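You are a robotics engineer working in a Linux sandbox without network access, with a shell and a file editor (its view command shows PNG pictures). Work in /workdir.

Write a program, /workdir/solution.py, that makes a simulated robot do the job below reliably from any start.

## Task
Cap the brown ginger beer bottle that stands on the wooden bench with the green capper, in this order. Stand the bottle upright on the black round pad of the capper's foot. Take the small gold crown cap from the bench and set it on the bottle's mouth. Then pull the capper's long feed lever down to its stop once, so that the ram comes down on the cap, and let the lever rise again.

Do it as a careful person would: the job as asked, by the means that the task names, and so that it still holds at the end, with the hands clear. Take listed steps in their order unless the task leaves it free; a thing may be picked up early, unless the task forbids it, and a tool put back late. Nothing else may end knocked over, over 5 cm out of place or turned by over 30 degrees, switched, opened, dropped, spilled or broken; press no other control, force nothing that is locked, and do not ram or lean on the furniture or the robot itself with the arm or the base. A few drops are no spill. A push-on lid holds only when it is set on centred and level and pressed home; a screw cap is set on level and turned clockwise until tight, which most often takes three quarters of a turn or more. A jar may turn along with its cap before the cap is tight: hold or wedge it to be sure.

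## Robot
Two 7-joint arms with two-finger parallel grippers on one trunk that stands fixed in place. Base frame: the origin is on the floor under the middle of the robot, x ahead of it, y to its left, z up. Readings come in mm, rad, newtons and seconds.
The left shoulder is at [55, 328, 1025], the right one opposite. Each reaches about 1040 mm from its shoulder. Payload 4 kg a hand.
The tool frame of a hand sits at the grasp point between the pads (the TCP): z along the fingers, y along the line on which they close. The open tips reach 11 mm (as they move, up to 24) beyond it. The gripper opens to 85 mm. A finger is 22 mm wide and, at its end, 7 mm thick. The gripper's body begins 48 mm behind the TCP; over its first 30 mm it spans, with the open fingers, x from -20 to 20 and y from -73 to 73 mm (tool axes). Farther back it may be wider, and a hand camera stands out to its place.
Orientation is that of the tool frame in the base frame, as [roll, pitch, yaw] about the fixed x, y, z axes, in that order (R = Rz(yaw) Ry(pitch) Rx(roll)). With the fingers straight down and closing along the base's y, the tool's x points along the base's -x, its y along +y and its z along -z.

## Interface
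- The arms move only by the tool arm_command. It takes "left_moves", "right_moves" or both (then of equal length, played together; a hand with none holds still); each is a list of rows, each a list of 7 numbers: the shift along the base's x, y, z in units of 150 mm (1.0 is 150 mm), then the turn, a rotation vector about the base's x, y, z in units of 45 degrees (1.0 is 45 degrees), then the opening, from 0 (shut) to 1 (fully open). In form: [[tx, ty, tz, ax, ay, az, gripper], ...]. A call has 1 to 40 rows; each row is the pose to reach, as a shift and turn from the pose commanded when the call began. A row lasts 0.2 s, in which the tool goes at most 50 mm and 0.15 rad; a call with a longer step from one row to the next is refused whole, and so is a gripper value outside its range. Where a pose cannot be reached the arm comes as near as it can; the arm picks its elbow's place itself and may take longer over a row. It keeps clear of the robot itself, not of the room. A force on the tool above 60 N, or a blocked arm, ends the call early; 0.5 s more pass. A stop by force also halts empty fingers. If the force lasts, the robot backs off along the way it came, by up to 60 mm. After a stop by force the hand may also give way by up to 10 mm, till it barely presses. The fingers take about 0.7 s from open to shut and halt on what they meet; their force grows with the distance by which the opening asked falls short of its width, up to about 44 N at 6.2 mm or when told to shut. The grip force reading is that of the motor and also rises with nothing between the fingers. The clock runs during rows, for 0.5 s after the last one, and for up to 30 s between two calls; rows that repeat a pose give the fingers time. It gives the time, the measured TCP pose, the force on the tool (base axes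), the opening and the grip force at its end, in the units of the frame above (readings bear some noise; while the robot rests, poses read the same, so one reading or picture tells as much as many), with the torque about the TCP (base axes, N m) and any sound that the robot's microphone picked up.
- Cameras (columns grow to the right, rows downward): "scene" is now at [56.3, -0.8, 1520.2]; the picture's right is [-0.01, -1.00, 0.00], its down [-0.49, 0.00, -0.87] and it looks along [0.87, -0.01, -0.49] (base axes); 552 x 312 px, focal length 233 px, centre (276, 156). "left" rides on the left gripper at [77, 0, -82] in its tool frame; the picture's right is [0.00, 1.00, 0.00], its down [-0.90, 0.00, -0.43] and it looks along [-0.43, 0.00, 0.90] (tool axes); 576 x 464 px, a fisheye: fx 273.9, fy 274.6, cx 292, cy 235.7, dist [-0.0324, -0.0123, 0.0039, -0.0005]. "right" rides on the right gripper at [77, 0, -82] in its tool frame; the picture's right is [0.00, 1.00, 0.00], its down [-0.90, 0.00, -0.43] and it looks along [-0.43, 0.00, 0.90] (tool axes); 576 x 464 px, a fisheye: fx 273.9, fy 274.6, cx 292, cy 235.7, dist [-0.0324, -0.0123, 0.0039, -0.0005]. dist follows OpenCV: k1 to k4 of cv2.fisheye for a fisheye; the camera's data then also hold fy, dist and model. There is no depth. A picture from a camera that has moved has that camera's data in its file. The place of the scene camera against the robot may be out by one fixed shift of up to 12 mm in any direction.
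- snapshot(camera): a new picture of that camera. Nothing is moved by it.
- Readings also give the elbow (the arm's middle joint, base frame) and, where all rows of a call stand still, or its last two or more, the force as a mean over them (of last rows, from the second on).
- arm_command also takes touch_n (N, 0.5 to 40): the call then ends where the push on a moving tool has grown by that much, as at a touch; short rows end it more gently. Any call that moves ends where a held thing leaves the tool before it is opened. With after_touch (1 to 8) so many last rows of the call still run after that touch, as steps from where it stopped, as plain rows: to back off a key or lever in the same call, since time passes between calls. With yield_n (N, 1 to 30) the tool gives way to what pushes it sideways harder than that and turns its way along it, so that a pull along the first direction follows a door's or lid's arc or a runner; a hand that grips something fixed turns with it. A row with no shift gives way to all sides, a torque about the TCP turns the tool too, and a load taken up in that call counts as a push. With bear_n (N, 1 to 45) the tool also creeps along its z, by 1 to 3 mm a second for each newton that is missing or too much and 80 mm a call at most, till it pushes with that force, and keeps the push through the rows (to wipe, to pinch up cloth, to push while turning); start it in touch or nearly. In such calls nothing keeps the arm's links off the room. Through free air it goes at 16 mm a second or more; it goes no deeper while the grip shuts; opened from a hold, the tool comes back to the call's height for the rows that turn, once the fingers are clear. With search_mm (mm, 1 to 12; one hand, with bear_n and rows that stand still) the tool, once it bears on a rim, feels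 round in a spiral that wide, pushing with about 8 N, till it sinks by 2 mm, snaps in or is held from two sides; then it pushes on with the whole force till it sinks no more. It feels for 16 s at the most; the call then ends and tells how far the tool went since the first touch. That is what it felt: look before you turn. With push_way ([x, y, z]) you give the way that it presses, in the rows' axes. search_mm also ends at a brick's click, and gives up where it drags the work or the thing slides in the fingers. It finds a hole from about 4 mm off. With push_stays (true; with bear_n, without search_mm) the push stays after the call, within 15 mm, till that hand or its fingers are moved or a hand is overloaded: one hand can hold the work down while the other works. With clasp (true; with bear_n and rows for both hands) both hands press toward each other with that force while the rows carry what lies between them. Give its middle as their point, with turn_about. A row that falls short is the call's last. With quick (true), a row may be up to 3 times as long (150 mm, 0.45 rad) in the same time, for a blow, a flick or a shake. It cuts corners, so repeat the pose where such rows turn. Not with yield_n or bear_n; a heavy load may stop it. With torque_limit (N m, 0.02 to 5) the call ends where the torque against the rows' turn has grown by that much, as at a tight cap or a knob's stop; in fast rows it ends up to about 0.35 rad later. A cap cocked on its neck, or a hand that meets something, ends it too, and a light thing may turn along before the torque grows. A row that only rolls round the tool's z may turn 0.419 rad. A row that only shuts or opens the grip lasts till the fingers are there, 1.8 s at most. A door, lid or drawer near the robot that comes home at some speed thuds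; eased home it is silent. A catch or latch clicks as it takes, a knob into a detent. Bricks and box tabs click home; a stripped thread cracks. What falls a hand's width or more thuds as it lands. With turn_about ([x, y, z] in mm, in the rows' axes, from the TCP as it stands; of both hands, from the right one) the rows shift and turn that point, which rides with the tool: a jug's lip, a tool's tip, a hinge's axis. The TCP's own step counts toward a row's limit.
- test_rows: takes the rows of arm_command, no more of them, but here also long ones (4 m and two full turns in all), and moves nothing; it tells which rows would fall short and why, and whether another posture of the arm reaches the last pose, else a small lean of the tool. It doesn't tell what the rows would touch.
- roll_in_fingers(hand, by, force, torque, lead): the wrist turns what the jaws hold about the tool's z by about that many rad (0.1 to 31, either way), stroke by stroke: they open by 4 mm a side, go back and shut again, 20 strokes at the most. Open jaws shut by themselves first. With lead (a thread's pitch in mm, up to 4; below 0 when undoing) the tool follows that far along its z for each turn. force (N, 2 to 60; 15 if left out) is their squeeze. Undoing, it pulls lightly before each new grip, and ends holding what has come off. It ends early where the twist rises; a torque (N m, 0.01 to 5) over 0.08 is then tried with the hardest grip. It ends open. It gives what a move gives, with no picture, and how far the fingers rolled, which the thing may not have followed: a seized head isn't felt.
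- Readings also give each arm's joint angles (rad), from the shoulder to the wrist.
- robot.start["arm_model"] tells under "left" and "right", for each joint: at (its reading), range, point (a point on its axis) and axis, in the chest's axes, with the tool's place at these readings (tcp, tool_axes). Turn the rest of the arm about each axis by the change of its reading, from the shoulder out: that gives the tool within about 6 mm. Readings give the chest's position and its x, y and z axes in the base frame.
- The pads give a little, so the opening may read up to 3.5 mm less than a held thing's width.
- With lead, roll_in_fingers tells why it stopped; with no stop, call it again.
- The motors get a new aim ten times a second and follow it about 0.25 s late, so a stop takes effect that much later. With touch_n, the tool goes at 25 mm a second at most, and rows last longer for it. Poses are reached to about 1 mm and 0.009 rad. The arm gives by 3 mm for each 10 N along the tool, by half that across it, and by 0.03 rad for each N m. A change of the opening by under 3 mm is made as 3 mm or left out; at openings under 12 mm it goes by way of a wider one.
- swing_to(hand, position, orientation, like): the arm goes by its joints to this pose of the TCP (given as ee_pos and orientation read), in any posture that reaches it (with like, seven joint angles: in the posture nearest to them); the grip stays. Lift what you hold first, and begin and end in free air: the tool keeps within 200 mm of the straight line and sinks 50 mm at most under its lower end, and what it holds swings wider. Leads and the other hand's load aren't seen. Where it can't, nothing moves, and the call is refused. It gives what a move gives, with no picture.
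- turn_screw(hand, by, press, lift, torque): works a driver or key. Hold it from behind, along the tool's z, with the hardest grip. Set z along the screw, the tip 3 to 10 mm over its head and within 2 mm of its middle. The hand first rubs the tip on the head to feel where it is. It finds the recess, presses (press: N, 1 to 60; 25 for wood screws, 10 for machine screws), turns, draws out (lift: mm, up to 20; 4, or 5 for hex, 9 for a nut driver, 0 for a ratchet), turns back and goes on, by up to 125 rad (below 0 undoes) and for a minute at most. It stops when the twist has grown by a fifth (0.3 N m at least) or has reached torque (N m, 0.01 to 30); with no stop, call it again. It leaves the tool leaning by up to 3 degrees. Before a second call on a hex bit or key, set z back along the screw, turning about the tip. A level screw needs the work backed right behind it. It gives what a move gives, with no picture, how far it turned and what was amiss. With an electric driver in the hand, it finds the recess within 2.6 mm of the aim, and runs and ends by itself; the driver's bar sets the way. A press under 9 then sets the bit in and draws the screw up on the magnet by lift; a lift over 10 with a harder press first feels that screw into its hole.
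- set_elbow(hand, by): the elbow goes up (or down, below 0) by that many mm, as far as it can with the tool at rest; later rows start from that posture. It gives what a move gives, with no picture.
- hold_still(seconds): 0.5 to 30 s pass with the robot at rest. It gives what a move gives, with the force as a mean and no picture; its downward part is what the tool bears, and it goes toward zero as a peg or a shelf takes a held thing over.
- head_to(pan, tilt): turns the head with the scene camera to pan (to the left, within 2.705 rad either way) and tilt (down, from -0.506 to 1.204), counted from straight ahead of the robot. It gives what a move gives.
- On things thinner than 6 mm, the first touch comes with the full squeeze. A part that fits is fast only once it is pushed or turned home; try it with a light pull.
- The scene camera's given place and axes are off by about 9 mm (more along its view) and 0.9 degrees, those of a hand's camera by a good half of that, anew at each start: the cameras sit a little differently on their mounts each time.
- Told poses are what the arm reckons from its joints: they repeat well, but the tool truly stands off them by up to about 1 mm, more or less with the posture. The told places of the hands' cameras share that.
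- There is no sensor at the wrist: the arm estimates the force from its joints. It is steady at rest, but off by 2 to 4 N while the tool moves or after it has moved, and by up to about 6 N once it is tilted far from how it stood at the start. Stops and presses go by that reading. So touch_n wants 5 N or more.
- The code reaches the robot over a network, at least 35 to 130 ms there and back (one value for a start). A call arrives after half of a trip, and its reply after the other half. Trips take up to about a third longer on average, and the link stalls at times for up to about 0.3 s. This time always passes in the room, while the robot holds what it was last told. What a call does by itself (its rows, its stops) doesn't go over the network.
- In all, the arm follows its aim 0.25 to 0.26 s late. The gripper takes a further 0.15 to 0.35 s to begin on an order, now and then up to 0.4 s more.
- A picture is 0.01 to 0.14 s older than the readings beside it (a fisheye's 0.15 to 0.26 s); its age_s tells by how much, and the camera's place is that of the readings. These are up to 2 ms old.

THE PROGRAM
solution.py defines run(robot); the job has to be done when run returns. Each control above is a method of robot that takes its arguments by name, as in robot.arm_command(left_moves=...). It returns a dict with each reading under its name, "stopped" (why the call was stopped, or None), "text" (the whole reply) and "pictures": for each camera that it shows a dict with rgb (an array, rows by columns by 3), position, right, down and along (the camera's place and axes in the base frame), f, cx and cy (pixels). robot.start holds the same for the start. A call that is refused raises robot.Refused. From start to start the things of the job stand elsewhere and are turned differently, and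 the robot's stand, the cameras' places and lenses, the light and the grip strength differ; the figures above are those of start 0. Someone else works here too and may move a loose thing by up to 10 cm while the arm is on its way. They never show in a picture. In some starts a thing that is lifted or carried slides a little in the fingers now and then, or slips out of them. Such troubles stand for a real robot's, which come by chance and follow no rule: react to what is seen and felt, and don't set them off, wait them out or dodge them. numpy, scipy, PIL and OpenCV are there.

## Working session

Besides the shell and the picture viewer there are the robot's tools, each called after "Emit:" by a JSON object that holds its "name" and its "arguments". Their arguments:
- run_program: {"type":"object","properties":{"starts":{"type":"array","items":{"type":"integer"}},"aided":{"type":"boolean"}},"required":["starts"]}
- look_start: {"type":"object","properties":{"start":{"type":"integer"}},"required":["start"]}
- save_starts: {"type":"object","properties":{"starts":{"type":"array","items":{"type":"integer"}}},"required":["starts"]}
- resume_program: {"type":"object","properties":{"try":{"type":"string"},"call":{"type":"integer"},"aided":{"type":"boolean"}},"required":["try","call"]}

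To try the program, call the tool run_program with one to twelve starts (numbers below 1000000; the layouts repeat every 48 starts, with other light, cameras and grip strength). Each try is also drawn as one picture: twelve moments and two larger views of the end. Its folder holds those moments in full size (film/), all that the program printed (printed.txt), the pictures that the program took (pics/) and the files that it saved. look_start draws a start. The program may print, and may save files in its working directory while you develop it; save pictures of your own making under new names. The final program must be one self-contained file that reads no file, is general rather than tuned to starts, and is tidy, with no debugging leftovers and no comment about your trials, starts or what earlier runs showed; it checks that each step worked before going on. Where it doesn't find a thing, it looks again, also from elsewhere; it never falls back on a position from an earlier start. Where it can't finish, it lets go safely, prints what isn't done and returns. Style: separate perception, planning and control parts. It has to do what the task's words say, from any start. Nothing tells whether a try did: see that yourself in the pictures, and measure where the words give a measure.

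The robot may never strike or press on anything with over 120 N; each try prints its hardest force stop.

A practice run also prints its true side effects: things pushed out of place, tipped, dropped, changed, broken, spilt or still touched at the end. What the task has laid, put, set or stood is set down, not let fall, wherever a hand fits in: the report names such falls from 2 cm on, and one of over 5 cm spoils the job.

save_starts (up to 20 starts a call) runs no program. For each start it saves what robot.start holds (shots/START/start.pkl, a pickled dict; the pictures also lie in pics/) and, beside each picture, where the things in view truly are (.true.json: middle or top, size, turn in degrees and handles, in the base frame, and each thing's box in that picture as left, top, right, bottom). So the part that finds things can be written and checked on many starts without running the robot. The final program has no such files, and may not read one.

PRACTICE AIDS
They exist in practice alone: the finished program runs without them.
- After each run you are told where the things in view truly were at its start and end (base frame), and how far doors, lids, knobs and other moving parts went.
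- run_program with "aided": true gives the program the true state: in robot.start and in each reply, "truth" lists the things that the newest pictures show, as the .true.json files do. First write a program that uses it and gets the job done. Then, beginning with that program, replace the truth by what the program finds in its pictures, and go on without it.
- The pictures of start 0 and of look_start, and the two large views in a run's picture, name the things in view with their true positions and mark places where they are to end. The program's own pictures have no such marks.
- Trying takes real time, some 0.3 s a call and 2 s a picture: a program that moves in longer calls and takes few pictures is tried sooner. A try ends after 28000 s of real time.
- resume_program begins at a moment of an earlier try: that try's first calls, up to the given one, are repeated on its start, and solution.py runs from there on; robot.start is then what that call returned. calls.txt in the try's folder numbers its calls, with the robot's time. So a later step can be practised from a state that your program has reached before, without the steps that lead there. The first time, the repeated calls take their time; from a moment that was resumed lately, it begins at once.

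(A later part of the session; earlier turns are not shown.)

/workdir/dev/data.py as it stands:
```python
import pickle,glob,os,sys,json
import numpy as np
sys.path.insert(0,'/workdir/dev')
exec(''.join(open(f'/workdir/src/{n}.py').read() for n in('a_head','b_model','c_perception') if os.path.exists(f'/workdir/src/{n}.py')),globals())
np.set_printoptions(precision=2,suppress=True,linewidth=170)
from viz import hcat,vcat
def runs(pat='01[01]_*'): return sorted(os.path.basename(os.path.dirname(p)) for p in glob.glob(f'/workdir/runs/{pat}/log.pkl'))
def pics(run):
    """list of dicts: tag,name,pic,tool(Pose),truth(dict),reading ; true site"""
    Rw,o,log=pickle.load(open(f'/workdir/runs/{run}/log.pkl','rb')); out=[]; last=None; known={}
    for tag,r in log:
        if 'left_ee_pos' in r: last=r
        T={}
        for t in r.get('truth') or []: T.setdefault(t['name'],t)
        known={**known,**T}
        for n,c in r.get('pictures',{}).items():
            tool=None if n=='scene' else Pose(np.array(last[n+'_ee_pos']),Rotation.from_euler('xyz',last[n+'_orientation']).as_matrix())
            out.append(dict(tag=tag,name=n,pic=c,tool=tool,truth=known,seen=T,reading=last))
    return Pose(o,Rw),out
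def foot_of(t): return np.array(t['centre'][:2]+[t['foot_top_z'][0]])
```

Emit:
{"name": "run_program", "arguments": {"starts": [144,150,152,156,159,160,161,163,164,166], "aided": true}}

```text
start 144: the program ran to its end; ended at 166 s after 87 calls; force stops 0; side effects: none; picture: runs/024_start144/film.png
truly, at the start (base frame, mm): ginger beer bottle middle [622.0, 103.0, 1011.0], turned -54.0 degrees; bottle capper foot top [651.0, 255.0, 923.0], turned -45.0 degrees; crown cap middle [750.0, 66.0, 908.0], turned -44.0 degrees; left ginger beer bottle's neck top [622.0, 103.0, 1111.0], turned -54.0 degrees; bottle capper lever middle [676.0, 234.0, 1378.0], turned to -0.0 degrees (shut 0.0, open 85.0); jam jar middle [399.0, -344.0, 1209.0], turned -159.0 degrees; jam jar middle [470.0, -274.0, 1209.0], turned -179.0 degrees; jam jar middle [327.0, -421.0, 1209.0], turned -143.0 degrees; jam jar middle [469.0, -424.0, 1209.0], turned -118.0 degrees; jam jar middle [538.0, -351.0, 1209.0], turned -85.0 degrees; fruit press plate middle [332.0, 516.0, 1250.0], slid to 0.0 (shut 0.0, open 172.0); fruit press crank middle [298.0, 482.0, 1312.0], turned to 0.0 degrees (shut 0.0, open 360.0); jam jar middle [396.0, -494.0, 1209.0], turned -113.0 degrees; capper ram middle [651.0, 255.0, 1232.0], slid to -0.0 (shut 0.0, open 50.0); strawberry middle [619.0, 506.0, 925.0], turned -133.0 degrees; strawberry middle [616.0, 537.0, 923.0], turned 137.0 degrees
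truly, at the end (base frame, mm): ginger beer bottle middle [650.0, 252.0, 1029.0], turned -54.0 degrees; bottle capper foot top [651.0, 255.0, 923.0], turned -45.0 degrees; left ginger beer bottle's neck top [650.0, 252.0, 1129.0], turned -54.0 degrees; bottle capper lever middle [676.0, 234.0, 1378.0], turned to -0.0 degrees (shut 0.0, open 85.0); capper ram middle [651.0, 255.0, 1232.0], slid to 0.0 (shut 0.0, open 50.0); food tin middle [468.0, -276.0, 895.0], turned -142.0 degrees; jam jar middle [470.0, -274.0, 1209.0], turned -179.0 degrees; can crusher ram middle [863.0, -14.0, 1166.0], slid to -0.0 (shut 0.0, open 115.0); food tin middle [542.0, -350.0, 895.0], turned -168.0 degrees; fruit press crank middle [298.0, 482.0, 1312.0], turned to 0.0 degrees (shut 0.0, open 360.0); food tin middle [396.0, -347.0, 895.0], turned -180.0 degrees; jam jar middle [538.0, -351.0, 1209.0], turned -85.0 degrees; fruit press plate middle [332.0, 516.0, 1250.0], slid to 0.0 (shut 0.0, open 172.0); can crusher lever middle [888.0, -34.0, 1346.0], turned to -0.0 degrees (shut 0.0, open 85.0); empty drink can middle [943.0, 151.0, 962.0], turned -45.0 degrees
truly, parts that move: bottle capper lever turns from 0 (shut) to 85 (open) degrees: -0 at the start, -0 to 54.8 on the way, -0 at the end; fruit press plate slides from 0 (shut) to 172 (open) mm: 0 at the start, 0 to 0 on the way, 0 at the end; fruit press crank turns from 0 (shut) to 360 (open) degrees: 0 at the start, 0 to 0 on the way, 0 at the end; capper ram slides from 0 (shut) to 50 (open) mm: -0 at the start, -0 to 32.3 on the way, 0 at the end; can crusher ram slides from 0 (shut) to 115 (open) mm: -0 at the start, -0 to -0 on the way, -0 at the end; can crusher lever turns from 0 (shut) to 85 (open) degrees: -0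 at the start, -0 to -0 on the way, -0 at the end
Sr63 Br32 [15]w58.9 [33]stood [-0.7 -0. ] [-2.8 -1.4] Cr27 Cr27 [44]w33.5 [67]capped (array([  0.,   1., 104.]), 0) Ll52a! Ll35 [83]pulled [-90. -20. 180.] a54.9 5@50.7 4@52.1 9@52.7 10@54.5 15@54.6 24@54.7 31@54.8 
[87] Done: the bottle stands capped on the pad. 
 t=166.2

start 150: the program ran to its end; ended at 172 s after 86 calls; force stops 0; side effects: none; picture: runs/024_start150/film.png
truly, at the start (base frame, mm): ginger beer bottle middle [669.0, 311.0, 1011.0], turned -66.0 degrees; bottle capper foot top [721.0, 255.0, 923.0], turned -45.0 degrees; crown cap middle [829.0, -182.0, 908.0], turned -71.0 degrees; left ginger beer bottle's neck top [669.0, 311.0, 1111.0], turned -66.0 degrees; bottle capper lever middle [747.0, 234.0, 1378.0], turned to -0.0 degrees (shut 0.0, open 85.0); jam jar middle [469.0, -344.0, 1209.0], turned -159.0 degrees; jam jar middle [398.0, -421.0, 1209.0], turned -143.0 degrees; jam jar middle [541.0, -274.0, 1209.0], turned -179.0 degrees; jam jar middle [321.0, -492.0, 1209.0], turned -179.0 degrees; jam jar middle [467.0, -494.0, 1209.0], turned -113.0 degrees; food tin middle [466.0, -347.0, 895.0], turned -180.0 degrees; jam jar middle [609.0, -351.0, 1209.0], turned -85.0 degrees; food tin middle [399.0, -419.0, 895.0], turned 180.0 degrees; food tin middle [539.0, -276.0, 895.0], turned -142.0 degrees; jam jar middle [395.0, -566.0, 1209.0], turned -131.0 degrees; food tin middle [322.0, -491.0, 895.0], turned -89.0 degrees
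truly, at the end (base frame, mm): ginger beer bottle middle [720.0, 255.0, 1029.0], turned -66.0 degrees; bottle capper foot top [721.0, 255.0, 923.0], turned -45.0 degrees; left ginger beer bottle's neck top [720.0, 255.0, 1129.0], turned -66.0 degrees; bottle capper lever middle [747.0, 234.0, 1378.0], turned to -0.0 degrees (shut 0.0, open 85.0); pickle jar middle [823.0, 425.0, 1549.0], turned -84.0 degrees; capper ram middle [721.0, 255.0, 1232.0], slid to 0.0 (shut 0.0, open 50.0); fruit press crank middle [369.0, 482.0, 1312.0], turned to 0.0 degrees (shut 0.0, open 360.0); fruit press plate middle [403.0, 516.0, 1250.0], slid to 0.0 (shut 0.0, open 172.0); can crusher lever middle [959.0, -34.0, 1346.0], turned to -0.0 degrees (shut 0.0, open 85.0)
truly, parts that move: bottle capper lever turns from 0 (shut) to 85 (open) degrees: -0 at the start, -0 to 54.9 on the way, -0 at the end; capper ram slides from 0 (shut) to 50 (open) mm: -0 at the start, -0 to 32.3 on the way, 0 at the end; can crusher ram slides from 0 (shut) to 115 (open) mm: -0 at the start, -0 to -0 on the way, -0 at the end; fruit press plate slides from 0 (shut) to 172 (open) mm: 0 at the start, 0 to 0 on the way, 0 at the end; fruit press crank turns from 0 (shut) to 360 (open) degrees: 0 at the start, 0 to 0 on the way, 0 at the end; can crusher lever turns from 0 (shut) to 85 (open) degrees: -0 at the start, -0 to -0 on the way, -0 at the end
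Sr101 Br46 [13]w59.5 [31]stood [ 0.1 -0.3] [-0.7  0.7] Cr27 Cr27 [42]w32.0 [64]capped (array([  1.,   1., 104.]), 0) Ll52a [82]pulled [-75. -20.   0.] a54.8 6@51.8 9@52.6 7@54.4 14@54.6 21@54.7 24@54.8 31@54.9 
[86] Done: the bottle stands capped on the pad. 
 t=171.7

start 152: the program ran to its end; ended at 274 s after 124 calls; force stops 0; side effects: none; picture: runs/024_start152/film.png
truly, at the start (base frame, mm): ginger beer bottle middle [440.0, 355.0, 1011.0], turned -30.0 degrees; bottle capper foot top [686.0, 290.0, 923.0], turned -45.0 degrees; crown cap middle [808.0, 80.0, 908.0], turned 99.0 degrees; left ginger beer bottle's neck top [440.0, 355.0, 1111.0], turned -30.0 degrees; bottle capper lever middle [712.0, 270.0, 1378.0], turned to -0.0 degrees (shut 0.0, open 85.0); jam jar middle [434.0, -309.0, 1209.0], turned -159.0 degrees; jam jar middle [362.0, -385.0, 1209.0], turned -143.0 degrees; jam jar middle [505.0, -239.0, 1209.0], turned -179.0 degrees; jam jar middle [504.0, -389.0, 1209.0], turned -118.0 degrees; jam jar middle [431.0, -458.0, 1209.0], turned -113.0 degrees; jam jar middle [286.0, -457.0, 1209.0], turned -179.0 degrees; jam jar middle [574.0, -316.0, 1209.0], turned -85.0 degrees; fruit press plate middle [368.0, 552.0, 1250.0], slid to 0.0 (shut 0.0, open 172.0); fruit press crank middle [334.0, 517.0, 1312.0], turned to 0.0 degrees (shut 0.0, open 360.0); jam jar middle [359.0, -531.0, 1209.0], turned -131.0 degrees; capper ram middle [686.0, 290.0, 1232.0], slid to -0.0 (shut 0.0, open 50.0)
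truly, at the end (base frame, mm): ginger beer bottle middle [685.0, 288.0, 1029.0], turned -52.0 degrees; bottle capper foot top [686.0, 290.0, 923.0], turned -45.0 degrees; crown cap middle [-49462.0, -76615.0, -99997.0], turned 135.0 degrees; left ginger beer bottle's neck top [685.0, 288.0, 1129.0], turned -52.0 degrees; bottle capper lever middle [712.0, 270.0, 1378.0], turned to -0.0 degrees (shut 0.0, open 85.0); jam jar middle [434.0, -309.0, 1209.0], turned -159.0 degrees; jam jar middle [362.0, -385.0, 1209.0], turned -143.0 degrees; jam jar middle [505.0, -239.0, 1209.0], turned -179.0 degrees; jam jar middle [504.0, -389.0, 1209.0], turned -118.0 degrees; pickle jar middle [788.0, 460.0, 1549.0], turned -84.0 degrees; jam jar middle [431.0, -458.0, 1209.0], turned -113.0 degrees; jam jar middle [286.0, -457.0, 1209.0], turned -179.0 degrees; jam jar middle [574.0, -316.0, 1209.0], turned -85.0 degrees; pickle jar middle [859.0, 388.0, 1549.0], turned -5.0 degrees; capper ram middle [686.0, 290.0, 1232.0], slid to 0.0 (shut 0.0, open 50.0); jam jar middle [359.0, -531.0, 1209.0], turned -131.0 degrees
truly, parts that move: bottle capper lever turns from 0 (shut) to 85 (open) degrees: -0 at the start, -0 to 54.9 on the way, -0 at the end; fruit press plate slides from 0 (shut) to 172 (open) mm: 0 at the start, 0 to 0 on the way, 0 at the end; fruit press crank turns from 0 (shut) to 360 (open) degrees: 0 at the start, 0 to 0 on the way, 0 at the end; capper ram slides from 0 (shut) to 50 (open) mm: -0 at the start, -0 to 32.3 on the way, 0 at the end; can crusher ram slides from 0 (shut) to 115 (open) mm: -0 at the start, -0 to -0 on the way, -0 at the end; can crusher lever turns from 0 (shut) to 85 (open) degrees: -0 at the start, -0 to -0 on the way, -0 at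 the end
Sl52 Bl46 [20]w59.6 SLID bottle [-29.7  -0.1  14. ] tilt 0 
[25] Could not stand the bottle on the pad yet: the bottle has slipped in the fingers 
 Bl46 [34]w59.6 SLID bottle [-30.3   0.2  11.7] tilt 0 
[39] Could not stand the bottle on the pad yet: the bottle has slipped in the fingers 
 Bl46 [48]w59.2 [67]stood [-0.2 -0.8] [-2.1 -0.7] Cl27 Cl27 [76]w31.8 [98]capped (array([  0.,   1., 104.]), 0) Ll50! Ll31 [120]pulled [-90. -20. 180.] a54.7 7@51.7 9@52.7 7@54.4 15@54.6 22@54.7 29@54.8 36@54.9 
[124] Done: the bottle stands capped on the pad. 
 t=274.2

start 156: the program ran to its end; ended at 188 s after 90 calls; force stops 0; side effects: none; picture: runs/024_start156/film.png
truly, at the start (base frame, mm): ginger beer bottle middle [438.0, 24.0, 1011.0], turned -72.0 degrees; bottle capper foot top [640.0, -280.0, 923.0], turned -90.0 degrees; crown cap middle [480.0, -548.0, 908.0], turned 9.0 degrees; left ginger beer bottle's neck top [438.0, 24.0, 1111.0], turned -72.0 degrees; bottle capper lever middle [644.0, -313.0, 1378.0], turned to -0.0 degrees (shut 0.0, open 85.0); gingham jar cover middle [498.0, 417.0, 906.0], its own corners [[581.0, 495.0, 906.0], [424.0, 500.0, 906.0], [416.0, 343.0, 906.0], [574.0, 338.0, 906.0]], 100% lying open; capper ram middle [640.0, -280.0, 1232.0], slid to -0.0 (shut 0.0, open 50.0); fruit press crank middle [552.0, 130.0, 1312.0], turned to 0.0 degrees (shut 0.0, open 360.0); fruit press plate middle [600.0, 130.0, 1250.0], slid to 0.0 (shut 0.0, open 172.0); can crusher ram middle [600.0, -620.0, 1166.0], slid to -0.0 (shut 0.0, open 115.0); food tin middle [136.0, -526.0, 895.0], turned 173.0 degrees; jam jar middle [38.0, -525.0, 1209.0], turned 156.0 degrees; gingham jar cover middle [498.0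, 657.0, 905.0], its own corners [[574.0, 742.0, 906.0], [417.0, 733.0, 906.0], [423.0, 576.0, 906.0], [581.0, 585.0, 906.0]], 100% lying open; ice cream maker lid middle [747.0, 520.0, 1073.0], turned to -0.0 degrees (shut 0.0, open 100.0); ice cream paddle middle [750.0, 520.0, 1010.0], turned to -0.0 degrees (shut 0.0, open 360.0); food tin middle [136.0, -631.0, 895.0], turned 147.0 degrees
truly, at the end (base frame, mm): ginger beer bottle middle [641.0, -280.0, 1029.0], turned -107.0 degrees; bottle capper foot top [640.0, -280.0, 923.0], turned -90.0 degrees; crown cap middle [-89200.0, -19200.0, -99997.0], turned 50.0 degrees; left ginger beer bottle's neck top [641.0, -280.0, 1129.0], turned -107.0 degrees; bottle capper lever middle [644.0, -313.0, 1378.0], turned to -0.0 degrees (shut 0.0, open 85.0); capper ram middle [640.0, -280.0, 1232.0], slid to 0.0 (shut 0.0, open 50.0); pickle jar middle [833.0, -232.0, 1549.0], turned -129.0 degrees; hops jar clip middle [793.0, -114.0, 1591.0], turned to -0.0 degrees (shut 0.0, open 80.0); pickle jar middle [832.0, -333.0, 1549.0], turned -50.0 degrees; pickle jar middle [829.0, -436.0, 1549.0], turned -66.0 degrees; storage jar middle [845.0, -116.0, 1562.0], turned -92.0 degrees; hops jar lid middle [845.0, -116.0, 1634.0], turned to -0.0 degrees (shut 0.0, open 125.0); storage jar middle [847.0, 14.0, 1562.0], turned -95.0 degrees; fruit press crank middle [552.0, 130.0, 1312.0], turned to 0.0 degrees (shut 0.0, open 360.0); can crusher lever middle [604.0, -653.0, 1346.0], turned to -0.0 degrees (shut 0.0, open 85.0); yeast jar lid middle [847.0, 14.0, 1634.0], turned to -0.0 degrees (shut 0.0, open 125.0)
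truly, parts that move: bottle capper lever turns from 0 (shut) to 85 (open) degrees: -0 at the start, -0 to 54.8 on the way, -0 at the end; capper ram slides from 0 (shut) to 50 (open) mm: -0 at the start, -0 to 32.2 on the way, 0 at the end; fruit press crank turns from 0 (shut) to 360 (open) degrees: 0 at the start, 0 to 0 on the way, 0 at the end; fruit press plate slides from 0 (shut) to 172 (open) mm: 0 at the start, 0 to 0 on the way, 0 at the end; can crusher ram slides from 0 (shut) to 115 (open) mm: -0 at the start, -0 to -0 on the way, -0 at the end; ice cream maker lid turns from 0 (shut) to 100 (open) degrees: -0 at the start, -0 to -0 on the way, -0 at the end; ice cream paddle turns from 0 (shut) to 360 (open) degrees: -0 at the start, -0 to -0 on the way, -0 at the end; can crusher lever turns from 0 (shut) to 85 (open) degrees: -0 at the start, -0 to -0 on the way, -0 at the end
Sl32 Bl32 [21]w59.5 [40]stood [-0.1 -0.7] [1. 0.] Cl23a [49]w34.1 [71]capped (array([  1.,  -1., 104.]), 0) Ll43 [86]pulled [-60.   0.   0.] a54.6 10@51.7 11@52.6 8@54.4 16@54.6 22@54.7 27@54.8 32@54.8 
[90] Done: the bottle stands capped on the pad. 
 t=188.4

start 159: the program ran to its end; ended at 155 s after 82 calls; force stops 0; side effects: none; picture: runs/024_start159/film.png
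truly, at the start (base frame, mm): ginger beer bottle middle [501.0, 346.0, 1011.0], turned -173.0 degrees; bottle capper foot top [651.0, 255.0, 923.0], turned -45.0 degrees; crown cap middle [703.0, 58.0, 908.0], turned -105.0 degrees; left ginger beer bottle's neck top [501.0, 346.0, 1111.0], turned -173.0 degrees; bottle capper lever middle [676.0, 234.0, 1378.0], turned to -0.0 degrees (shut 0.0, open 85.0); jam jar middle [399.0, -344.0, 1209.0], turned -159.0 degrees; jam jar middle [470.0, -274.0, 1209.0], turned -179.0 degrees; jam jar middle [327.0, -421.0, 1209.0], turned -143.0 degrees; jam jar middle [469.0, -424.0, 1209.0], turned -118.0 degrees; jam jar middle [538.0, -351.0, 1209.0], turned -85.0 degrees; fruit press plate middle [332.0, 516.0, 1250.0], slid to 0.0 (shut 0.0, open 172.0); fruit press crank middle [298.0, 482.0, 1312.0], turned to 0.0 degrees (shut 0.0, open 360.0); jam jar middle [396.0, -494.0, 1209.0], turned -113.0 degrees; capper ram middle [651.0, 255.0, 1232.0], slid to -0.0 (shut 0.0, open 50.0); strawberry middle [619.0, 506.0, 925.0], turned -133.0 degrees; berry bowl middle [636.0, 523.0, 926.0], turned -135.0 degrees
truly, at the end (base frame, mm): ginger beer bottle middle [648.0, 253.0, 1029.0], turned 142.0 degrees; bottle capper foot top [651.0, 255.0, 923.0], turned -45.0 degrees; left ginger beer bottle's neck top [648.0, 253.0, 1129.0], turned 142.0 degrees; bottle capper lever middle [676.0, 234.0, 1378.0], turned to -0.0 degrees (shut 0.0, open 85.0); capper ram middle [651.0, 255.0, 1232.0], slid to 0.0 (shut 0.0, open 50.0); food tin middle [468.0, -276.0, 895.0], turned -142.0 degrees; jam jar middle [470.0, -274.0, 1209.0], turned -179.0 degrees; fruit press crank middle [298.0, 482.0, 1312.0], turned to 0.0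 degrees (shut 0.0, open 360.0); food tin middle [396.0, -347.0, 895.0], turned -180.0 degrees; fruit press plate middle [332.0, 516.0, 1250.0], slid to 0.0 (shut 0.0, open 172.0); food tin middle [542.0, -350.0, 895.0], turned -168.0 degrees; can crusher lever middle [888.0, -34.0, 1346.0], turned to -0.0 degrees (shut 0.0, open 85.0)
truly, parts that move: bottle capper lever turns from 0 (shut) to 85 (open) degrees: -0 at the start, -0 to 54.8 on the way, -0 at the end; fruit press plate slides from 0 (shut) to 172 (open) mm: 0 at the start, 0 to 0 on the way, 0 at the end; fruit press crank turns from 0 (shut) to 360 (open) degrees: 0 at the start, 0 to 0 on the way, 0 at the end; capper ram slides from 0 (shut) to 50 (open) mm: -0 at the start, -0 to 32.2 on the way, 0 at the end; can crusher ram slides from 0 (shut) to 115 (open) mm: -0 at the start, -0 to -0 on the way, -0 at the end; can crusher lever turns from 0 (shut) to 85 (open) degrees: -0 at the start, -0 to -0 on the way, -0 at the end
Sr64 Br46 [15]w59.2 [33]stood [-1.1  0.2] [-2.8  0. ] Cr27 [41]w33.6 [63]capped (array([  0.,   0., 104.]), 0) Ll38a [78]pulled [-90. -20. 180.] a55.0 4@50.2 4@51.9 6@52.7 6@54.4 13@54.6 19@54.7 26@54.8 
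[82] Done: the bottle stands capped on the pad. 
 t=154.6

start 160: the program ran to its end; ended at 250 s after 122 calls; force stops 0; side effects: none; picture: runs/024_start160/film.png
truly, at the start (base frame, mm): ginger beer bottle middle [354.0, 318.0, 1011.0], turned 20.0 degrees; bottle capper foot top [686.0, 290.0, 923.0], turned -45.0 degrees; crown cap middle [643.0, 31.0, 908.0], turned -141.0 degrees; left ginger beer bottle's neck top [354.0, 318.0, 1111.0], turned 20.0 degrees; bottle capper lever middle [712.0, 270.0, 1378.0], turned to -0.0 degrees (shut 0.0, open 85.0); jam jar middle [434.0, -309.0, 1209.0], turned -159.0 degrees; jam jar middle [362.0, -385.0, 1209.0], turned -143.0 degrees; jam jar middle [505.0, -239.0, 1209.0], turned -179.0 degrees; jam jar middle [504.0, -389.0, 1209.0], turned -118.0 degrees; jam jar middle [431.0, -458.0, 1209.0], turned -113.0 degrees; jam jar middle [286.0, -457.0, 1209.0], turned -179.0 degrees; jam jar middle [574.0, -316.0, 1209.0], turned -85.0 degrees; fruit press plate middle [368.0, 552.0, 1250.0], slid to 0.0 (shut 0.0, open 172.0); fruit press crank middle [334.0, 517.0, 1312.0], turned to 0.0 degrees (shut 0.0, open 360.0); jam jar middle [359.0, -531.0, 1209.0], turned -131.0 degrees; capper ram middle [686.0, 290.0, 1232.0], slid to -0.0 (shut 0.0, open 50.0)
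truly, at the end (base frame, mm): ginger beer bottle middle [684.0, 292.0, 1029.0], turned -15.0 degrees; bottle capper foot top [686.0, 290.0, 923.0], turned -45.0 degrees; crown cap middle [-49462.0, -76615.0, -99997.0], turned -105.0 degrees; left ginger beer bottle's neck top [684.0, 292.0, 1129.0], turned -15.0 degrees; bottle capper lever middle [712.0, 270.0, 1378.0], turned to -0.0 degrees (shut 0.0, open 85.0); capper ram middle [686.0, 290.0, 1232.0], slid to 0.0 (shut 0.0, open 50.0); food tin middle [504.0, -240.0, 895.0], turned -142.0 degrees; food tin middle [431.0, -312.0, 895.0], turned -180.0 degrees; fruit press crank middle [334.0, 517.0, 1312.0], turned to 0.0 degrees (shut 0.0, open 360.0); fruit press plate middle [368.0, 552.0, 1250.0], slid to 0.0 (shut 0.0, open 172.0); food tin middle [364.0, -383.0, 895.0], turned 180.0 degrees; food tin middle [578.0, -315.0, 895.0], turned -168.0 degrees; can crusher lever middle [924.0, 1.0, 1346.0], turned to -0.0 degrees (shut 0.0, open 85.0)
truly, parts that move: bottle capper lever turns from 0 (shut) to 85 (open) degrees: -0 at the start, -0 to 54.9 on the way, -0 at the end; fruit press plate slides from 0 (shut) to 172 (open) mm: 0 at the start, 0 to 0 on the way, 0 at the end; fruit press crank turns from 0 (shut) to 360 (open) degrees: 0 at the start, 0 to 0 on the way, 0 at the end; capper ram slides from 0 (shut) to 50 (open) mm: -0 at the start, -0 to 32.3 on the way, 0 at the end; can crusher ram slides from 0 (shut) to 115 (open) mm: -0 at the start, -0 to -0 on the way, -0 at the end; can crusher lever turns from 0 (shut) to 85 (open) degrees: -0 at the start, -0 to -0 on the way, -0 at the end
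Sr73 Br30 [19]w59.2 [38]stood [-0.4  0.2] [0.  2.8] Cr27 [45]w34.0 
[64] Could not set the cap on the bottle yet: it did not come to rest on the mouth 
 STOP[66] stopped in row 32 (right hand): the held thing left the tool; the commanded pose is now the measured one Cr27 Cr27 [78]w32.0 [100]capped (array([  0.,   1., 104.]), 0) Ll35a [118]pulled [-90. -20. 180.] a54.7 6@49.9 7@51.7 10@52.6 7@54.4 16@54.6 22@54.7 31@54.9 
[122] Done: the bottle stands capped on the pad. 
 t=249.4

start 161: the program ran to its end; ended at 180 s after 91 calls; force stops 0; side effects: none; picture: runs/024_start161/film.png
truly, at the start (base frame, mm): ginger beer bottle middle [436.0, 293.0, 1011.0], turned -30.0 degrees; bottle capper foot top [651.0, 255.0, 923.0], turned -45.0 degrees; crown cap middle [496.0, 100.0, 908.0], turned 83.0 degrees; left ginger beer bottle's neck top [436.0, 293.0, 1111.0], turned -30.0 degrees; bottle capper lever middle [676.0, 234.0, 1378.0], turned to -0.0 degrees (shut 0.0, open 85.0); jam jar middle [399.0, -344.0, 1209.0], turned -159.0 degrees; jam jar middle [470.0, -274.0, 1209.0], turned -179.0 degrees; jam jar middle [327.0, -421.0, 1209.0], turned -143.0 degrees; jam jar middle [469.0, -424.0, 1209.0], turned -118.0 degrees; jam jar middle [538.0, -351.0, 1209.0], turned -85.0 degrees; fruit press plate middle [332.0, 516.0, 1250.0], slid to 0.0 (shut 0.0, open 172.0); fruit press crank middle [298.0, 482.0, 1312.0], turned to 0.0 degrees (shut 0.0, open 360.0); jam jar middle [396.0, -494.0, 1209.0], turned -113.0 degrees; capper ram middle [651.0, 255.0, 1232.0], slid to -0.0 (shut 0.0, open 50.0); strawberry middle [619.0, 506.0, 925.0], turned -133.0 degrees; strawberry middle [616.0, 537.0, 923.0], turned 137.0 degrees
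truly, at the end (base frame, mm): ginger beer bottle middle [652.0, 254.0, 1029.0], turned -106.0 degrees; bottle capper foot top [651.0, 255.0, 923.0], turned -45.0 degrees; crown cap middle [-49497.0, -76650.0, -99996.0], turned 98.0 degrees; left ginger beer bottle's neck top [652.0, 254.0, 1129.0], turned -106.0 degrees; bottle capper lever middle [676.0, 234.0, 1378.0], turned to -0.0 degrees (shut 0.0, open 85.0); capper ram middle [651.0, 255.0, 1232.0], slid to 0.0 (shut 0.0, open 50.0); fruit press crank middle [298.0, 482.0, 1312.0], turned to 0.0 degrees (shut 0.0, open 360.0); food tin middle [468.0, -276.0, 895.0], turned -142.0 degrees; fruit press plate middle [332.0, 516.0, 1250.0], slid to 0.0 (shut 0.0, open 172.0); can crusher lever middle [888.0, -34.0, 1346.0], turned to -0.0 degrees (shut 0.0, open 85.0); jam jar middle [470.0, -274.0, 1209.0], turned -179.0 degrees
truly, parts that move: bottle capper lever turns from 0 (shut) to 85 (open) degrees: -0 at the start, -0 to 54.8 on the way, -0 at the end; fruit press plate slides from 0 (shut) to 172 (open) mm: 0 at the start, 0 to 0 on the way, 0 at the end; fruit press crank turns from 0 (shut) to 360 (open) degrees: 0 at the start, 0 to 0 on the way, 0 at the end; capper ram slides from 0 (shut) to 50 (open) mm: -0 at the start, -0 to 32.2 on the way, 0 at the end; can crusher ram slides from 0 (shut) to 115 (open) mm: -0 at the start, -0 to -0 on the way, -0 at the end; can crusher lever turns from 0 (shut) to 85 (open) degrees: -0 at the start, -0 to -0 on the way, -0 at the end
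Sr58 Br35 [16]w59.2 [36]stood [ 1.  -1.1] [-0.  -1.4] Cr27 Cr27 [46]w34.0 [68]capped (array([  0.,   0., 104.]), 0) Ll52a! Ll33 [87]pulled [-90. -20. 180.] a54.9 5@50.2 4@51.9 8@52.7 7@54.4 16@54.6 21@54.7 28@54.8 
[91] Done: the bottle stands capped on the pad. 
 t=180.0

start 163: the program ran to its end; ended at 167 s after 87 calls; force stops 0; side effects: none; picture: runs/024_start163/film.png
truly, at the start (base frame, mm): ginger beer bottle middle [406.0, 308.0, 1011.0], turned -177.0 degrees; bottle capper foot top [686.0, 290.0, 923.0], turned -45.0 degrees; crown cap middle [812.0, 185.0, 908.0], turned 44.0 degrees; left ginger beer bottle's neck top [406.0, 308.0, 1111.0], turned -177.0 degrees; bottle capper lever middle [712.0, 270.0, 1378.0], turned to -0.0 degrees (shut 0.0, open 85.0); jam jar middle [434.0, -309.0, 1209.0], turned -159.0 degrees; jam jar middle [362.0, -385.0, 1209.0], turned -143.0 degrees; jam jar middle [505.0, -239.0, 1209.0], turned -179.0 degrees; jam jar middle [504.0, -389.0, 1209.0], turned -118.0 degrees; jam jar middle [431.0, -458.0, 1209.0], turned -113.0 degrees; jam jar middle [286.0, -457.0, 1209.0], turned -179.0 degrees; jam jar middle [574.0, -316.0, 1209.0], turned -85.0 degrees; fruit press plate middle [368.0, 552.0, 1250.0], slid to 0.0 (shut 0.0, open 172.0); fruit press crank middle [334.0, 517.0, 1312.0], turned to 0.0 degrees (shut 0.0, open 360.0); jam jar middle [359.0, -531.0, 1209.0], turned -131.0 degrees; capper ram middle [686.0, 290.0, 1232.0], slid to -0.0 (shut 0.0, open 50.0)
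truly, at the end (base frame, mm): ginger beer bottle middle [686.0, 291.0, 1029.0], turned 168.0 degrees; bottle capper foot top [686.0, 290.0, 923.0], turned -45.0 degrees; crown cap middle [-49462.0, -76615.0, -99996.0], turned 60.0 degrees; left ginger beer bottle's neck top [686.0, 291.0, 1129.0], turned 168.0 degrees; bottle capper lever middle [712.0, 270.0, 1378.0], turned to -0.0 degrees (shut 0.0, open 85.0); capper ram middle [686.0, 290.0, 1232.0], slid to 0.0 (shut 0.0, open 50.0); fruit press crank middle [334.0, 517.0, 1312.0], turned to 0.0 degrees (shut 0.0, open 360.0); fruit press plate middle [368.0, 552.0, 1250.0], slid to 0.0 (shut 0.0, open 172.0); can crusher lever middle [924.0, 1.0, 1346.0], turned to -0.0 degrees (shut 0.0, open 85.0)
truly, parts that move: bottle capper lever turns from 0 (shut) to 85 (open) degrees: -0 at the start, -0 to 54.7 on the way, -0 at the end; fruit press plate slides from 0 (shut) to 172 (open) mm: 0 at the start, 0 to 0 on the way, 0 at the end; fruit press crank turns from 0 (shut) to 360 (open) degrees: 0 at the start, 0 to 0 on the way, 0 at the end; capper ram slides from 0 (shut) to 50 (open) mm: -0 at the start, -0 to 32.2 on the way, 0 at the end; can crusher lever turns from 0 (shut) to 85 (open) degrees: -0 at the start, -0 to -0 on the way, -0 at the end; can crusher ram slides from 0 (shut) to 115 (open) mm: -0 at the start, -0 to -0 on the way, -0 at the end
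Sr78 Br46a [17]w59.6 [36]stood [ 0.9 -0.2] [0. 0.] Cr27 Cr27 [44]w34.0 [66]capped (array([  2.,   1., 104.]), 0) Ll50a [83]pulled [-90. -20. 180.] a55.3 11@47.0 12@50.2 13@51.7 14@52.6 15@54.4 21@54.6 30@54.7 
[87] Done: the bottle stands capped on the pad. 
 t=166.9

start 164: the program ran to its end; ended at 215 s after 117 calls; force stops 0; side effects: none; picture: runs/024_start164/film.png
truly, at the start (base frame, mm): ginger beer bottle middle [458.0, 269.0, 1011.0], turned -35.0 degrees; bottle capper foot top [721.0, 255.0, 923.0], turned -45.0 degrees; crown cap middle [534.0, 180.0, 908.0], turned 141.0 degrees; left ginger beer bottle's neck top [458.0, 269.0, 1111.0], turned -35.0 degrees; bottle capper lever middle [747.0, 234.0, 1378.0], turned to -0.0 degrees (shut 0.0, open 85.0); jam jar middle [469.0, -344.0, 1209.0], turned -159.0 degrees; jam jar middle [398.0, -421.0, 1209.0], turned -143.0 degrees; jam jar middle [541.0, -274.0, 1209.0], turned -179.0 degrees; fruit press plate middle [403.0, 516.0, 1250.0], slid to 0.0 (shut 0.0, open 172.0); fruit press crank middle [369.0, 482.0, 1312.0], turned to 0.0 degrees (shut 0.0, open 360.0); food tin middle [466.0, -347.0, 895.0], turned -180.0 degrees; jam jar middle [609.0, -351.0, 1209.0], turned -85.0 degrees; food tin middle [399.0, -419.0, 895.0], turned 180.0 degrees; food tin middle [539.0, -276.0, 895.0], turned -142.0 degrees; food tin middle [322.0, -491.0, 895.0], turned -89.0 degrees; food tin middle [539.0, -421.0, 895.0], turned -108.0 degrees
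truly, at the end (base frame, mm): ginger beer bottle middle [721.0, 253.0, 1029.0], turned -53.0 degrees; bottle capper foot top [721.0, 255.0, 923.0], turned -45.0 degrees; crown cap middle [-49427.0, -76650.0, -99996.0], turned 149.0 degrees; left ginger beer bottle's neck top [721.0, 253.0, 1129.0], turned -53.0 degrees; bottle capper lever middle [747.0, 234.0, 1378.0], turned to -0.0 degrees (shut 0.0, open 85.0); pickle jar middle [823.0, 425.0, 1549.0], turned -84.0 degrees; capper ram middle [721.0, 255.0, 1232.0], slid to 0.0 (shut 0.0, open 50.0); hops jar clip middle [712.0, 480.0, 1591.0], turned to -0.0 degrees (shut 0.0, open 80.0); pickle jar middle [894.0, 353.0, 1549.0], turned -5.0 degrees; storage jar middle [750.0, 515.0, 1562.0], turned -47.0 degrees; pickle jar middle [965.0, 278.0, 1549.0], turned -21.0 degrees; hops jar lid middle [750.0, 515.0, 1634.0], turned to -0.0 degrees (shut 0.0, open 125.0); yeast jar clip middle [620.0, 575.0, 1591.0], turned to -0.0 degrees (shut 0.0, open 80.0); storage jar middle [660.0, 608.0, 1562.0], turned -50.0 degrees; yeast jar lid middle [660.0, 608.0, 1634.0], turned to -0.0 degrees (shut 0.0, open 125.0); fruit press crank middle [369.0, 482.0, 1312.0], turned to 0.0 degrees (shut 0.0, open 360.0)
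truly, parts that move: bottle capper lever turns from 0 (shut) to 85 (open) degrees: -0 at the start, -0 to 54.9 on the way, -0 at the end; fruit press plate slides from 0 (shut) to 172 (open) mm: 0 at the start, 0 to 0 on the way, 0 at the end; fruit press crank turns from 0 (shut) to 360 (open) degrees: 0 at the start, 0 to 0 on the way, 0 at the end; capper ram slides from 0 (shut) to 50 (open) mm: -0 at the start, -0 to 32.3 on the way, 0 at the end; can crusher ram slides from 0 (shut) to 115 (open) mm: -0 at the start, -0 to -0 on the way, -0 at the end; can crusher lever turns from 0 (shut) to 85 (open) degrees: -0 at the start, -0 to -0 on the way, -0 at the end; hops jar clip turns from 0 (shut) to 80 (open) degrees: -0 at the start, -0 to -0 on the way, -0 at the end; hops jar lid turns from 0 (shut) to 125 (open) degrees: -0 at the start, -0 to -0 on the way, -0 at the end
Sr76 Br35 Br34 [16]w59.2 SLID bottle [-2.7  0.2  1.4] tilt 1 [36]stood [ 0.1 -0.8] [-1.4 -1.4] Cr27 [42]w33.9 SLID cap [-1.4 -0.5 -1.9] tilt 15 
[62] Could not set the cap on the bottle yet: it did not come to rest on the mouth 
 Cr27 [74]w33.9 [96]capped (array([  1.,   2., 104.]), 0) Ll52a [113]pulled [-75. -20.   0.] a54.7 6@52.0 8@52.7 7@54.4 14@54.6 21@54.7 24@54.8 29@54.9 
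[117] Done: the bottle stands capped on the pad. 
 t=215.3

start 166: the program ran to its end; ended at 183 s after 87 calls; force stops 0; side effects: none; picture: runs/024_start166/film.png
truly, at the start (base frame, mm): ginger beer bottle middle [430.0, -210.0, 1011.0], turned 130.0 degrees; bottle capper foot top [640.0, -330.0, 923.0], turned -90.0 degrees; crown cap middle [436.0, -329.0, 908.0], turned -86.0 degrees; left ginger beer bottle's neck top [430.0, -210.0, 1111.0], turned 130.0 degrees; bottle capper lever middle [644.0, -363.0, 1378.0], turned to -0.0 degrees (shut 0.0, open 85.0); gingham jar cover middle [498.0, 367.0, 906.0], its own corners [[581.0, 445.0, 906.0], [424.0, 450.0, 906.0], [416.0, 293.0, 906.0], [574.0, 288.0, 906.0]], 100% lying open; capper ram middle [640.0, -330.0, 1232.0], slid to -0.0 (shut 0.0, open 50.0); jam jar middle [138.0, -576.0, 1209.0], turned 136.0 degrees; fruit press crank middle [552.0, 80.0, 1312.0], turned to 0.0 degrees (shut 0.0, open 360.0); fruit press plate middle [600.0, 80.0, 1250.0], slid to 0.0 (shut 0.0, open 172.0); ice cream maker switch middle [637.0, 502.0, 940.0], turned to -9.0 degrees (shut -9.0, open 9.0); gingham jar cover middle [498.0, 607.0, 905.0], its own corners [[574.0, 692.0, 906.0], [417.0, 683.0, 906.0], [423.0, 526.0, 906.0], [581.0, 535.0, 906.0]], 100% lying open; ice cream maker lid middle [747.0, 470.0, 1073.0], turned to -0.0 degrees (shut 0.0, open 100.0); can crusher ram middle [600.0, -670.0, 1166.0], slid to -0.0 (shut 0.0, open 115.0); food tin middle [136.0, -576.0, 895.0], turned 173.0 degrees; jam jar middle [38.0, -575.0, 1209.0], turned 156.0 degrees
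truly, at the end (base frame, mm): ginger beer bottle middle [639.0, -329.0, 1029.0], turned 171.0 degrees; bottle capper foot top [640.0, -330.0, 923.0], turned -90.0 degrees; crown cap middle [-89200.0, -19250.0, -99996.0], turned -76.0 degrees; left ginger beer bottle's neck top [639.0, -329.0, 1129.0], turned 171.0 degrees; bottle capper lever middle [644.0, -363.0, 1378.0], turned to -0.0 degrees (shut 0.0, open 85.0); capper ram middle [640.0, -330.0, 1232.0], slid to 0.0 (shut 0.0, open 50.0); pickle jar middle [833.0, -282.0, 1549.0], turned -129.0 degrees; pickle jar middle [832.0, -383.0, 1549.0], turned -50.0 degrees; storage jar middle [845.0, -166.0, 1562.0], turned -92.0 degrees; pickle jar middle [829.0, -486.0, 1549.0], turned -66.0 degrees; fruit press crank middle [552.0, 80.0, 1312.0], turned to 0.0 degrees (shut 0.0, open 360.0); fruit press plate middle [600.0, 80.0, 1250.0], slid to 0.0 (shut 0.0, open 172.0); can crusher lever middle [604.0, -703.0, 1346.0], turned to -0.0 degrees (shut 0.0, open 85.0)
truly, parts that move: bottle capper lever turns from 0 (shut) to 85 (open) degrees: -0 at the start, -0 to 54.8 on the way, -0 at the end; capper ram slides from 0 (shut) to 50 (open) mm: -0 at the start, -0 to 32.2 on the way, 0 at the end; fruit press crank turns from 0 (shut) to 360 (open) degrees: 0 at the start, 0 to 0 on the way, 0 at the end; fruit press plate slides from 0 (shut) to 172 (open) mm: 0 at the start, 0 to 0 on the way, 0 at the end; ice cream maker switch turns from -9 (shut) to 9 (open) degrees: -9 at the start, -9 to -9 on the way, -9 at the end; ice cream maker lid turns from 0 (shut) to 100 (open) degrees: -0 at the start, -0 to -0 on the way, -0 at the end; can crusher ram slides from 0 (shut) to 115 (open) mm: -0 at the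 start, -0 to -0 on the way, -0 at the end; can crusher lever turns from 0 (shut) to 85 (open) degrees: -0 at the start, -0 to -0 on the way, -0 at the end
Sl41! Sl41 Bl33 [20]w59.2 [38]stood [ 0.  -0.5] [-2.  1.] Cl27a [46]w33.6 [68]capped (array([  2.,  -1., 104.]), 0) Lr45a [83]pulled [-60.   0.   0.] a54.9 7@47.5 7@50.5 8@52.0 11@52.7 9@54.5 17@54.7 27@54.8 
[87] Done: the bottle stands capped on the pad. 
 t=182.6
```

```bash
cd /workdir/dev; python lg.py 024_start160 44 72; echo; python lg.py 024_start164 47 66; echo; python lg.py 024_start163 56 66
```

```text
44 arm_command:come_to<fetch         r t95.7 p[-225.4 -148.6  938.6] F[-1. -2.  1.] w44.4 n7
45 snapshot:come_to<fetch             tle[   0.    3. 1029.]t0 cap[-214. -153.  908.]t0 in[-21.   1.  26.]
46 arm_command:take<take             r t97.1 p[-225.5 -149.   934.4] F[-1. -2.  2.] w44.4 n3
47 arm_command:take<take             r t99.5 p[-225.4 -149.1  926. ] F[-2. -1.  3.] w44.4 n9 STOP  the force on the tool changed b
48 arm_command:take<take             r t101.0 p[-225.5 -149.   925.9] F[-2. -1.  2.] w44.4 n5 STOP  the force on the tool changed b
49 arm_command:take<take             r t102.2 p[-225.7 -149.2  926.9] F[-2. -1.  2.] w44.4 n3
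50 arm_command:take<take             r t103.6 p[-225.8 -149.1  927.1] F[-2. -1.  2.] w34.0 n1
51 arm_command:set_cap<set_cap       r t105.2 p[-225.4 -148.3  958.8] F[-3. -0.  1.] w34.0 n5
52 snapshot:watch<set_cap             tle[   0.    3. 1029.]t0 cap[-213. -152.  940.]t0 in[-10.   0.  21.]
53 arm_command:set_cap<set_cap       r t106.5 p[-225.5 -148.6  969.1] F[-1. -1. -0.] w34.0 n3
54 arm_command:set_cap<set_cap       r t110.0 p[-131.2    1.3  978.8] F[-1. -2.  0.] w34.0 n14
55 arm_command:seat_cap<set_cap      r t112.6 p[ -87.4    1.7 1092.6] F[-3. -1. -1.] w34.0 n10
56 snapshot:watch<seat_cap            tle[   0.    3. 1029.]t0 cap[ -70.    1. 1078.]t13 in[-10.   1.  20.]
57 arm_command:seat_cap<set_cap      r t114.7 p[ -63.8    2.1 1154.7] F[-3. -3. -0.] w34.0 n7
58 snapshot:watch<seat_cap            tle[   0.    3. 1029.]t0 cap[ -47.    1. 1140.]t13 in[-10.   1.  20.]
59 arm_command:seat_cap<set_cap      r t116.7 p[ -55.7    3.5 1150.8] F[-3. -1. -1.] w34.0 n6
60 snapshot:watch<seat_cap            tle[   0.    3. 1029.]t0 cap[ -35.    3. 1140.]t26 in[-11.   1.  20.]
61 arm_command:seat_cap<set_cap      r t118.8 p[ -24.8    3.2 1150.2] F[-3. -2. -1.] w34.0 n7
62 arm_command:seat_cap<set_cap      r t121.6 p[ -12.8    3.7 1155.4] F[-2. -1. -0.] w34.0 n10
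63 arm_command:seat_cap<set_cap      r t123.6 p[ -12.9    3.5 1152.3] F[-3. -1.  6.] w34.0 n7
64 arm_command:seat_cap<set_cap      r t124.6 p[ -12.9    3.5 1152.3] F[-3. -1.  6.] w34.0 n2
65 arm_command:put_back<let_go       r t133.2 p[ -93.7    1.2 1079.8] F[-1. -0.  0.] w32.4 n40
66 arm_command:put_back<let_go       r t140.0 p[-225.7 -149.1  963. ] F[-2. -0.  1.] w0.0 n32 STOP  the held thing left the tool; t
67 arm_command:put_back<let_go       r t144.4 p[-225.9 -148.6  934.1] F[-3. -1.  1.] w0.0 n23 STOP  the force on the tool changed b
68 arm_command:put_back<let_go       r t145.9 p[-225.6 -148.6  934.1] F[-2. -1.  3.] w0.0 n9 STOP  the force on the tool changed b
69 arm_command:open_hand<let_go      r t147.3 p[-226.  -148.6  933.3] F[-2. -1. -0.] w44.0 n1
70 arm_command:let_go                r t148.9 p[-250.5 -142.5  943.6] F[-3. -1.  1.] w44.0 n5
71 snapshot:set_cap<set_cap           tle[   0.    3. 1029.]t0 cap[-211. -166.  908.]t0
72 arm_command:follow<arrive         r t156.6 p[-211.9  -59.5 1178.1] F[-3. -1.  2.] w44.0 n28

47 arm_command:take<take             r t84.5 p[-197.2   82.7  926.6] F[ 1.  2. -2.] w33.9 n1
48 arm_command:set_cap<set_cap       r t86.0 p[-196.9   82.6  958.8] F[ 0. -0. -3.] w33.9 n5
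49 snapshot:watch<set_cap             tle[  -1.   -1. 1029.]t0 cap[-184.   79.  941.]t0 in[-9.  0. 20.]
50 arm_command:set_cap<set_cap       r t87.2 p[-198.6   82.8  968.9] F[ 1.  0. -4.] w33.9 n3
51 arm_command:set_cap<set_cap       r t89.6 p[-133.8   -1.4  978.4] F[ 1.  0. -3.] w33.9 n9
52 arm_command:seat_cap<set_cap      r t92.1 p[ -89.    -1.1 1092.3] F[-1.  1. -4.] w33.9 n10
53 snapshot:watch<seat_cap            tle[  -1.   -1. 1029.]t0 cap[ -71.   -1. 1079.]t16 in[-9.  0. 21.]
54 arm_command:seat_cap<set_cap      r t94.1 p[ -67.6   -1.1 1154.4] F[-1. -0. -4.] w33.6 n7
55 snapshot:watch<seat_cap            tle[  -1.   -1. 1029.]t0 cap[ -52.   -1. 1140.]t15 in[-10.  -0.  19.]
56 arm_command:seat_cap<set_cap      r t96.0 p[ -55.3   -1.3 1149.9] F[-0.  0. -3.] w33.6 n6
57 snapshot:watch<seat_cap            tle[  -1.   -1. 1029.]t0 cap[ -37.   -1. 1140.]t28 in[-10.   0.  18.]
58 arm_command:seat_cap<set_cap      r t98.0 p[ -24.3   -1.  1150.7] F[-0. -1. -4.] w33.6 n7
59 arm_command:seat_cap<set_cap      r t100.5 p[ -12.5   -1.2 1154.7] F[-1. -1. -3.] w33.6 n10
60 arm_command:seat_cap<set_cap      r t102.5 p[ -13.2   -1.6 1150.7] F[-0. -1. -2.] w33.6 n7 STOP  the force on the tool changed b
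61 arm_command:seat_cap<set_cap      r t104.2 p[ -12.5   -1.6 1150.7] F[-1. -1.  4.] w33.6 n6
62 arm_command:seat_cap<set_cap      r t105.2 p[ -12.5   -1.6 1150.7] F[-1. -1.  3.] w33.6 n2
63 arm_command:put_back<let_go       r t113.7 p[ -93.1   -1.5 1078.8] F[ 0. -0. -4.] w33.6 n40
64 arm_command:put_back<let_go       r t119.3 p[-196.6   82.4  963. ] F[-0. -0. -3.] w33.6 n25
65 arm_command:put_back<let_go       r t124.3 p[-195.6   82.7  926. ] F[ 0. -0. -3.] w33.6 n23 STOP  the force on the tool changed b
66 arm_command:put_back<let_go       r t126.0 p[-195.2   82.9  925.9] F[ 0. -1. -3.] w33.6 n5 STOP  the force on the tool changed b

56 arm_command:seat_cap<set_cap      r t103.7 p[ -65.8   -0.4 1154.4] F[-1.  0. -1.] w34.0 n7
57 snapshot:watch<seat_cap            tle[   0.    0. 1029.]t0 cap[ -49.    1. 1141.]t15 in[-9. -1. 20.]
58 arm_command:seat_cap<set_cap      r t105.6 p[ -52.9   -0.8 1150. ] F[-1.  3.  1.] w34.0 n6
59 snapshot:watch<seat_cap            tle[   0.    0. 1029.]t0 cap[ -34.    0. 1141.]t29 in[-9. -1. 19.]
60 arm_command:seat_cap<set_cap      r t107.6 p[ -20.9   -0.8 1150.6] F[-3.  1. -1.] w34.0 n7
61 arm_command:seat_cap<set_cap      r t110.1 p[  -9.5   -0.9 1152.7] F[ 1.  2. -1.] w34.0 n10
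62 arm_command:seat_cap<set_cap      r t111.8 p[ -10.2   -1.  1150.7] F[0. 0. 0.] w34.0 n7 STOP  the force on the tool changed b
63 arm_command:seat_cap<set_cap      r t113.5 p[  -9.7   -1.1 1150.9] F[-1.  2.  1.] w34.0 n7 STOP  the force on the tool changed b
64 arm_command:open_hand<set_cap     r t114.6 p[  -9.8   -1.  1150.7] F[ 0.  2. -0.] w44.3 n1
65 arm_command:set_cap<set_cap       r t117.2 p[ -99.2   -0.4 1150.4] F[1. 1. 0.] w44.3 n10
66 snapshot:set_cap<set_cap           tle[   1.    1. 1029.]t0 cap[   3.   -0. 1133.]t0
```

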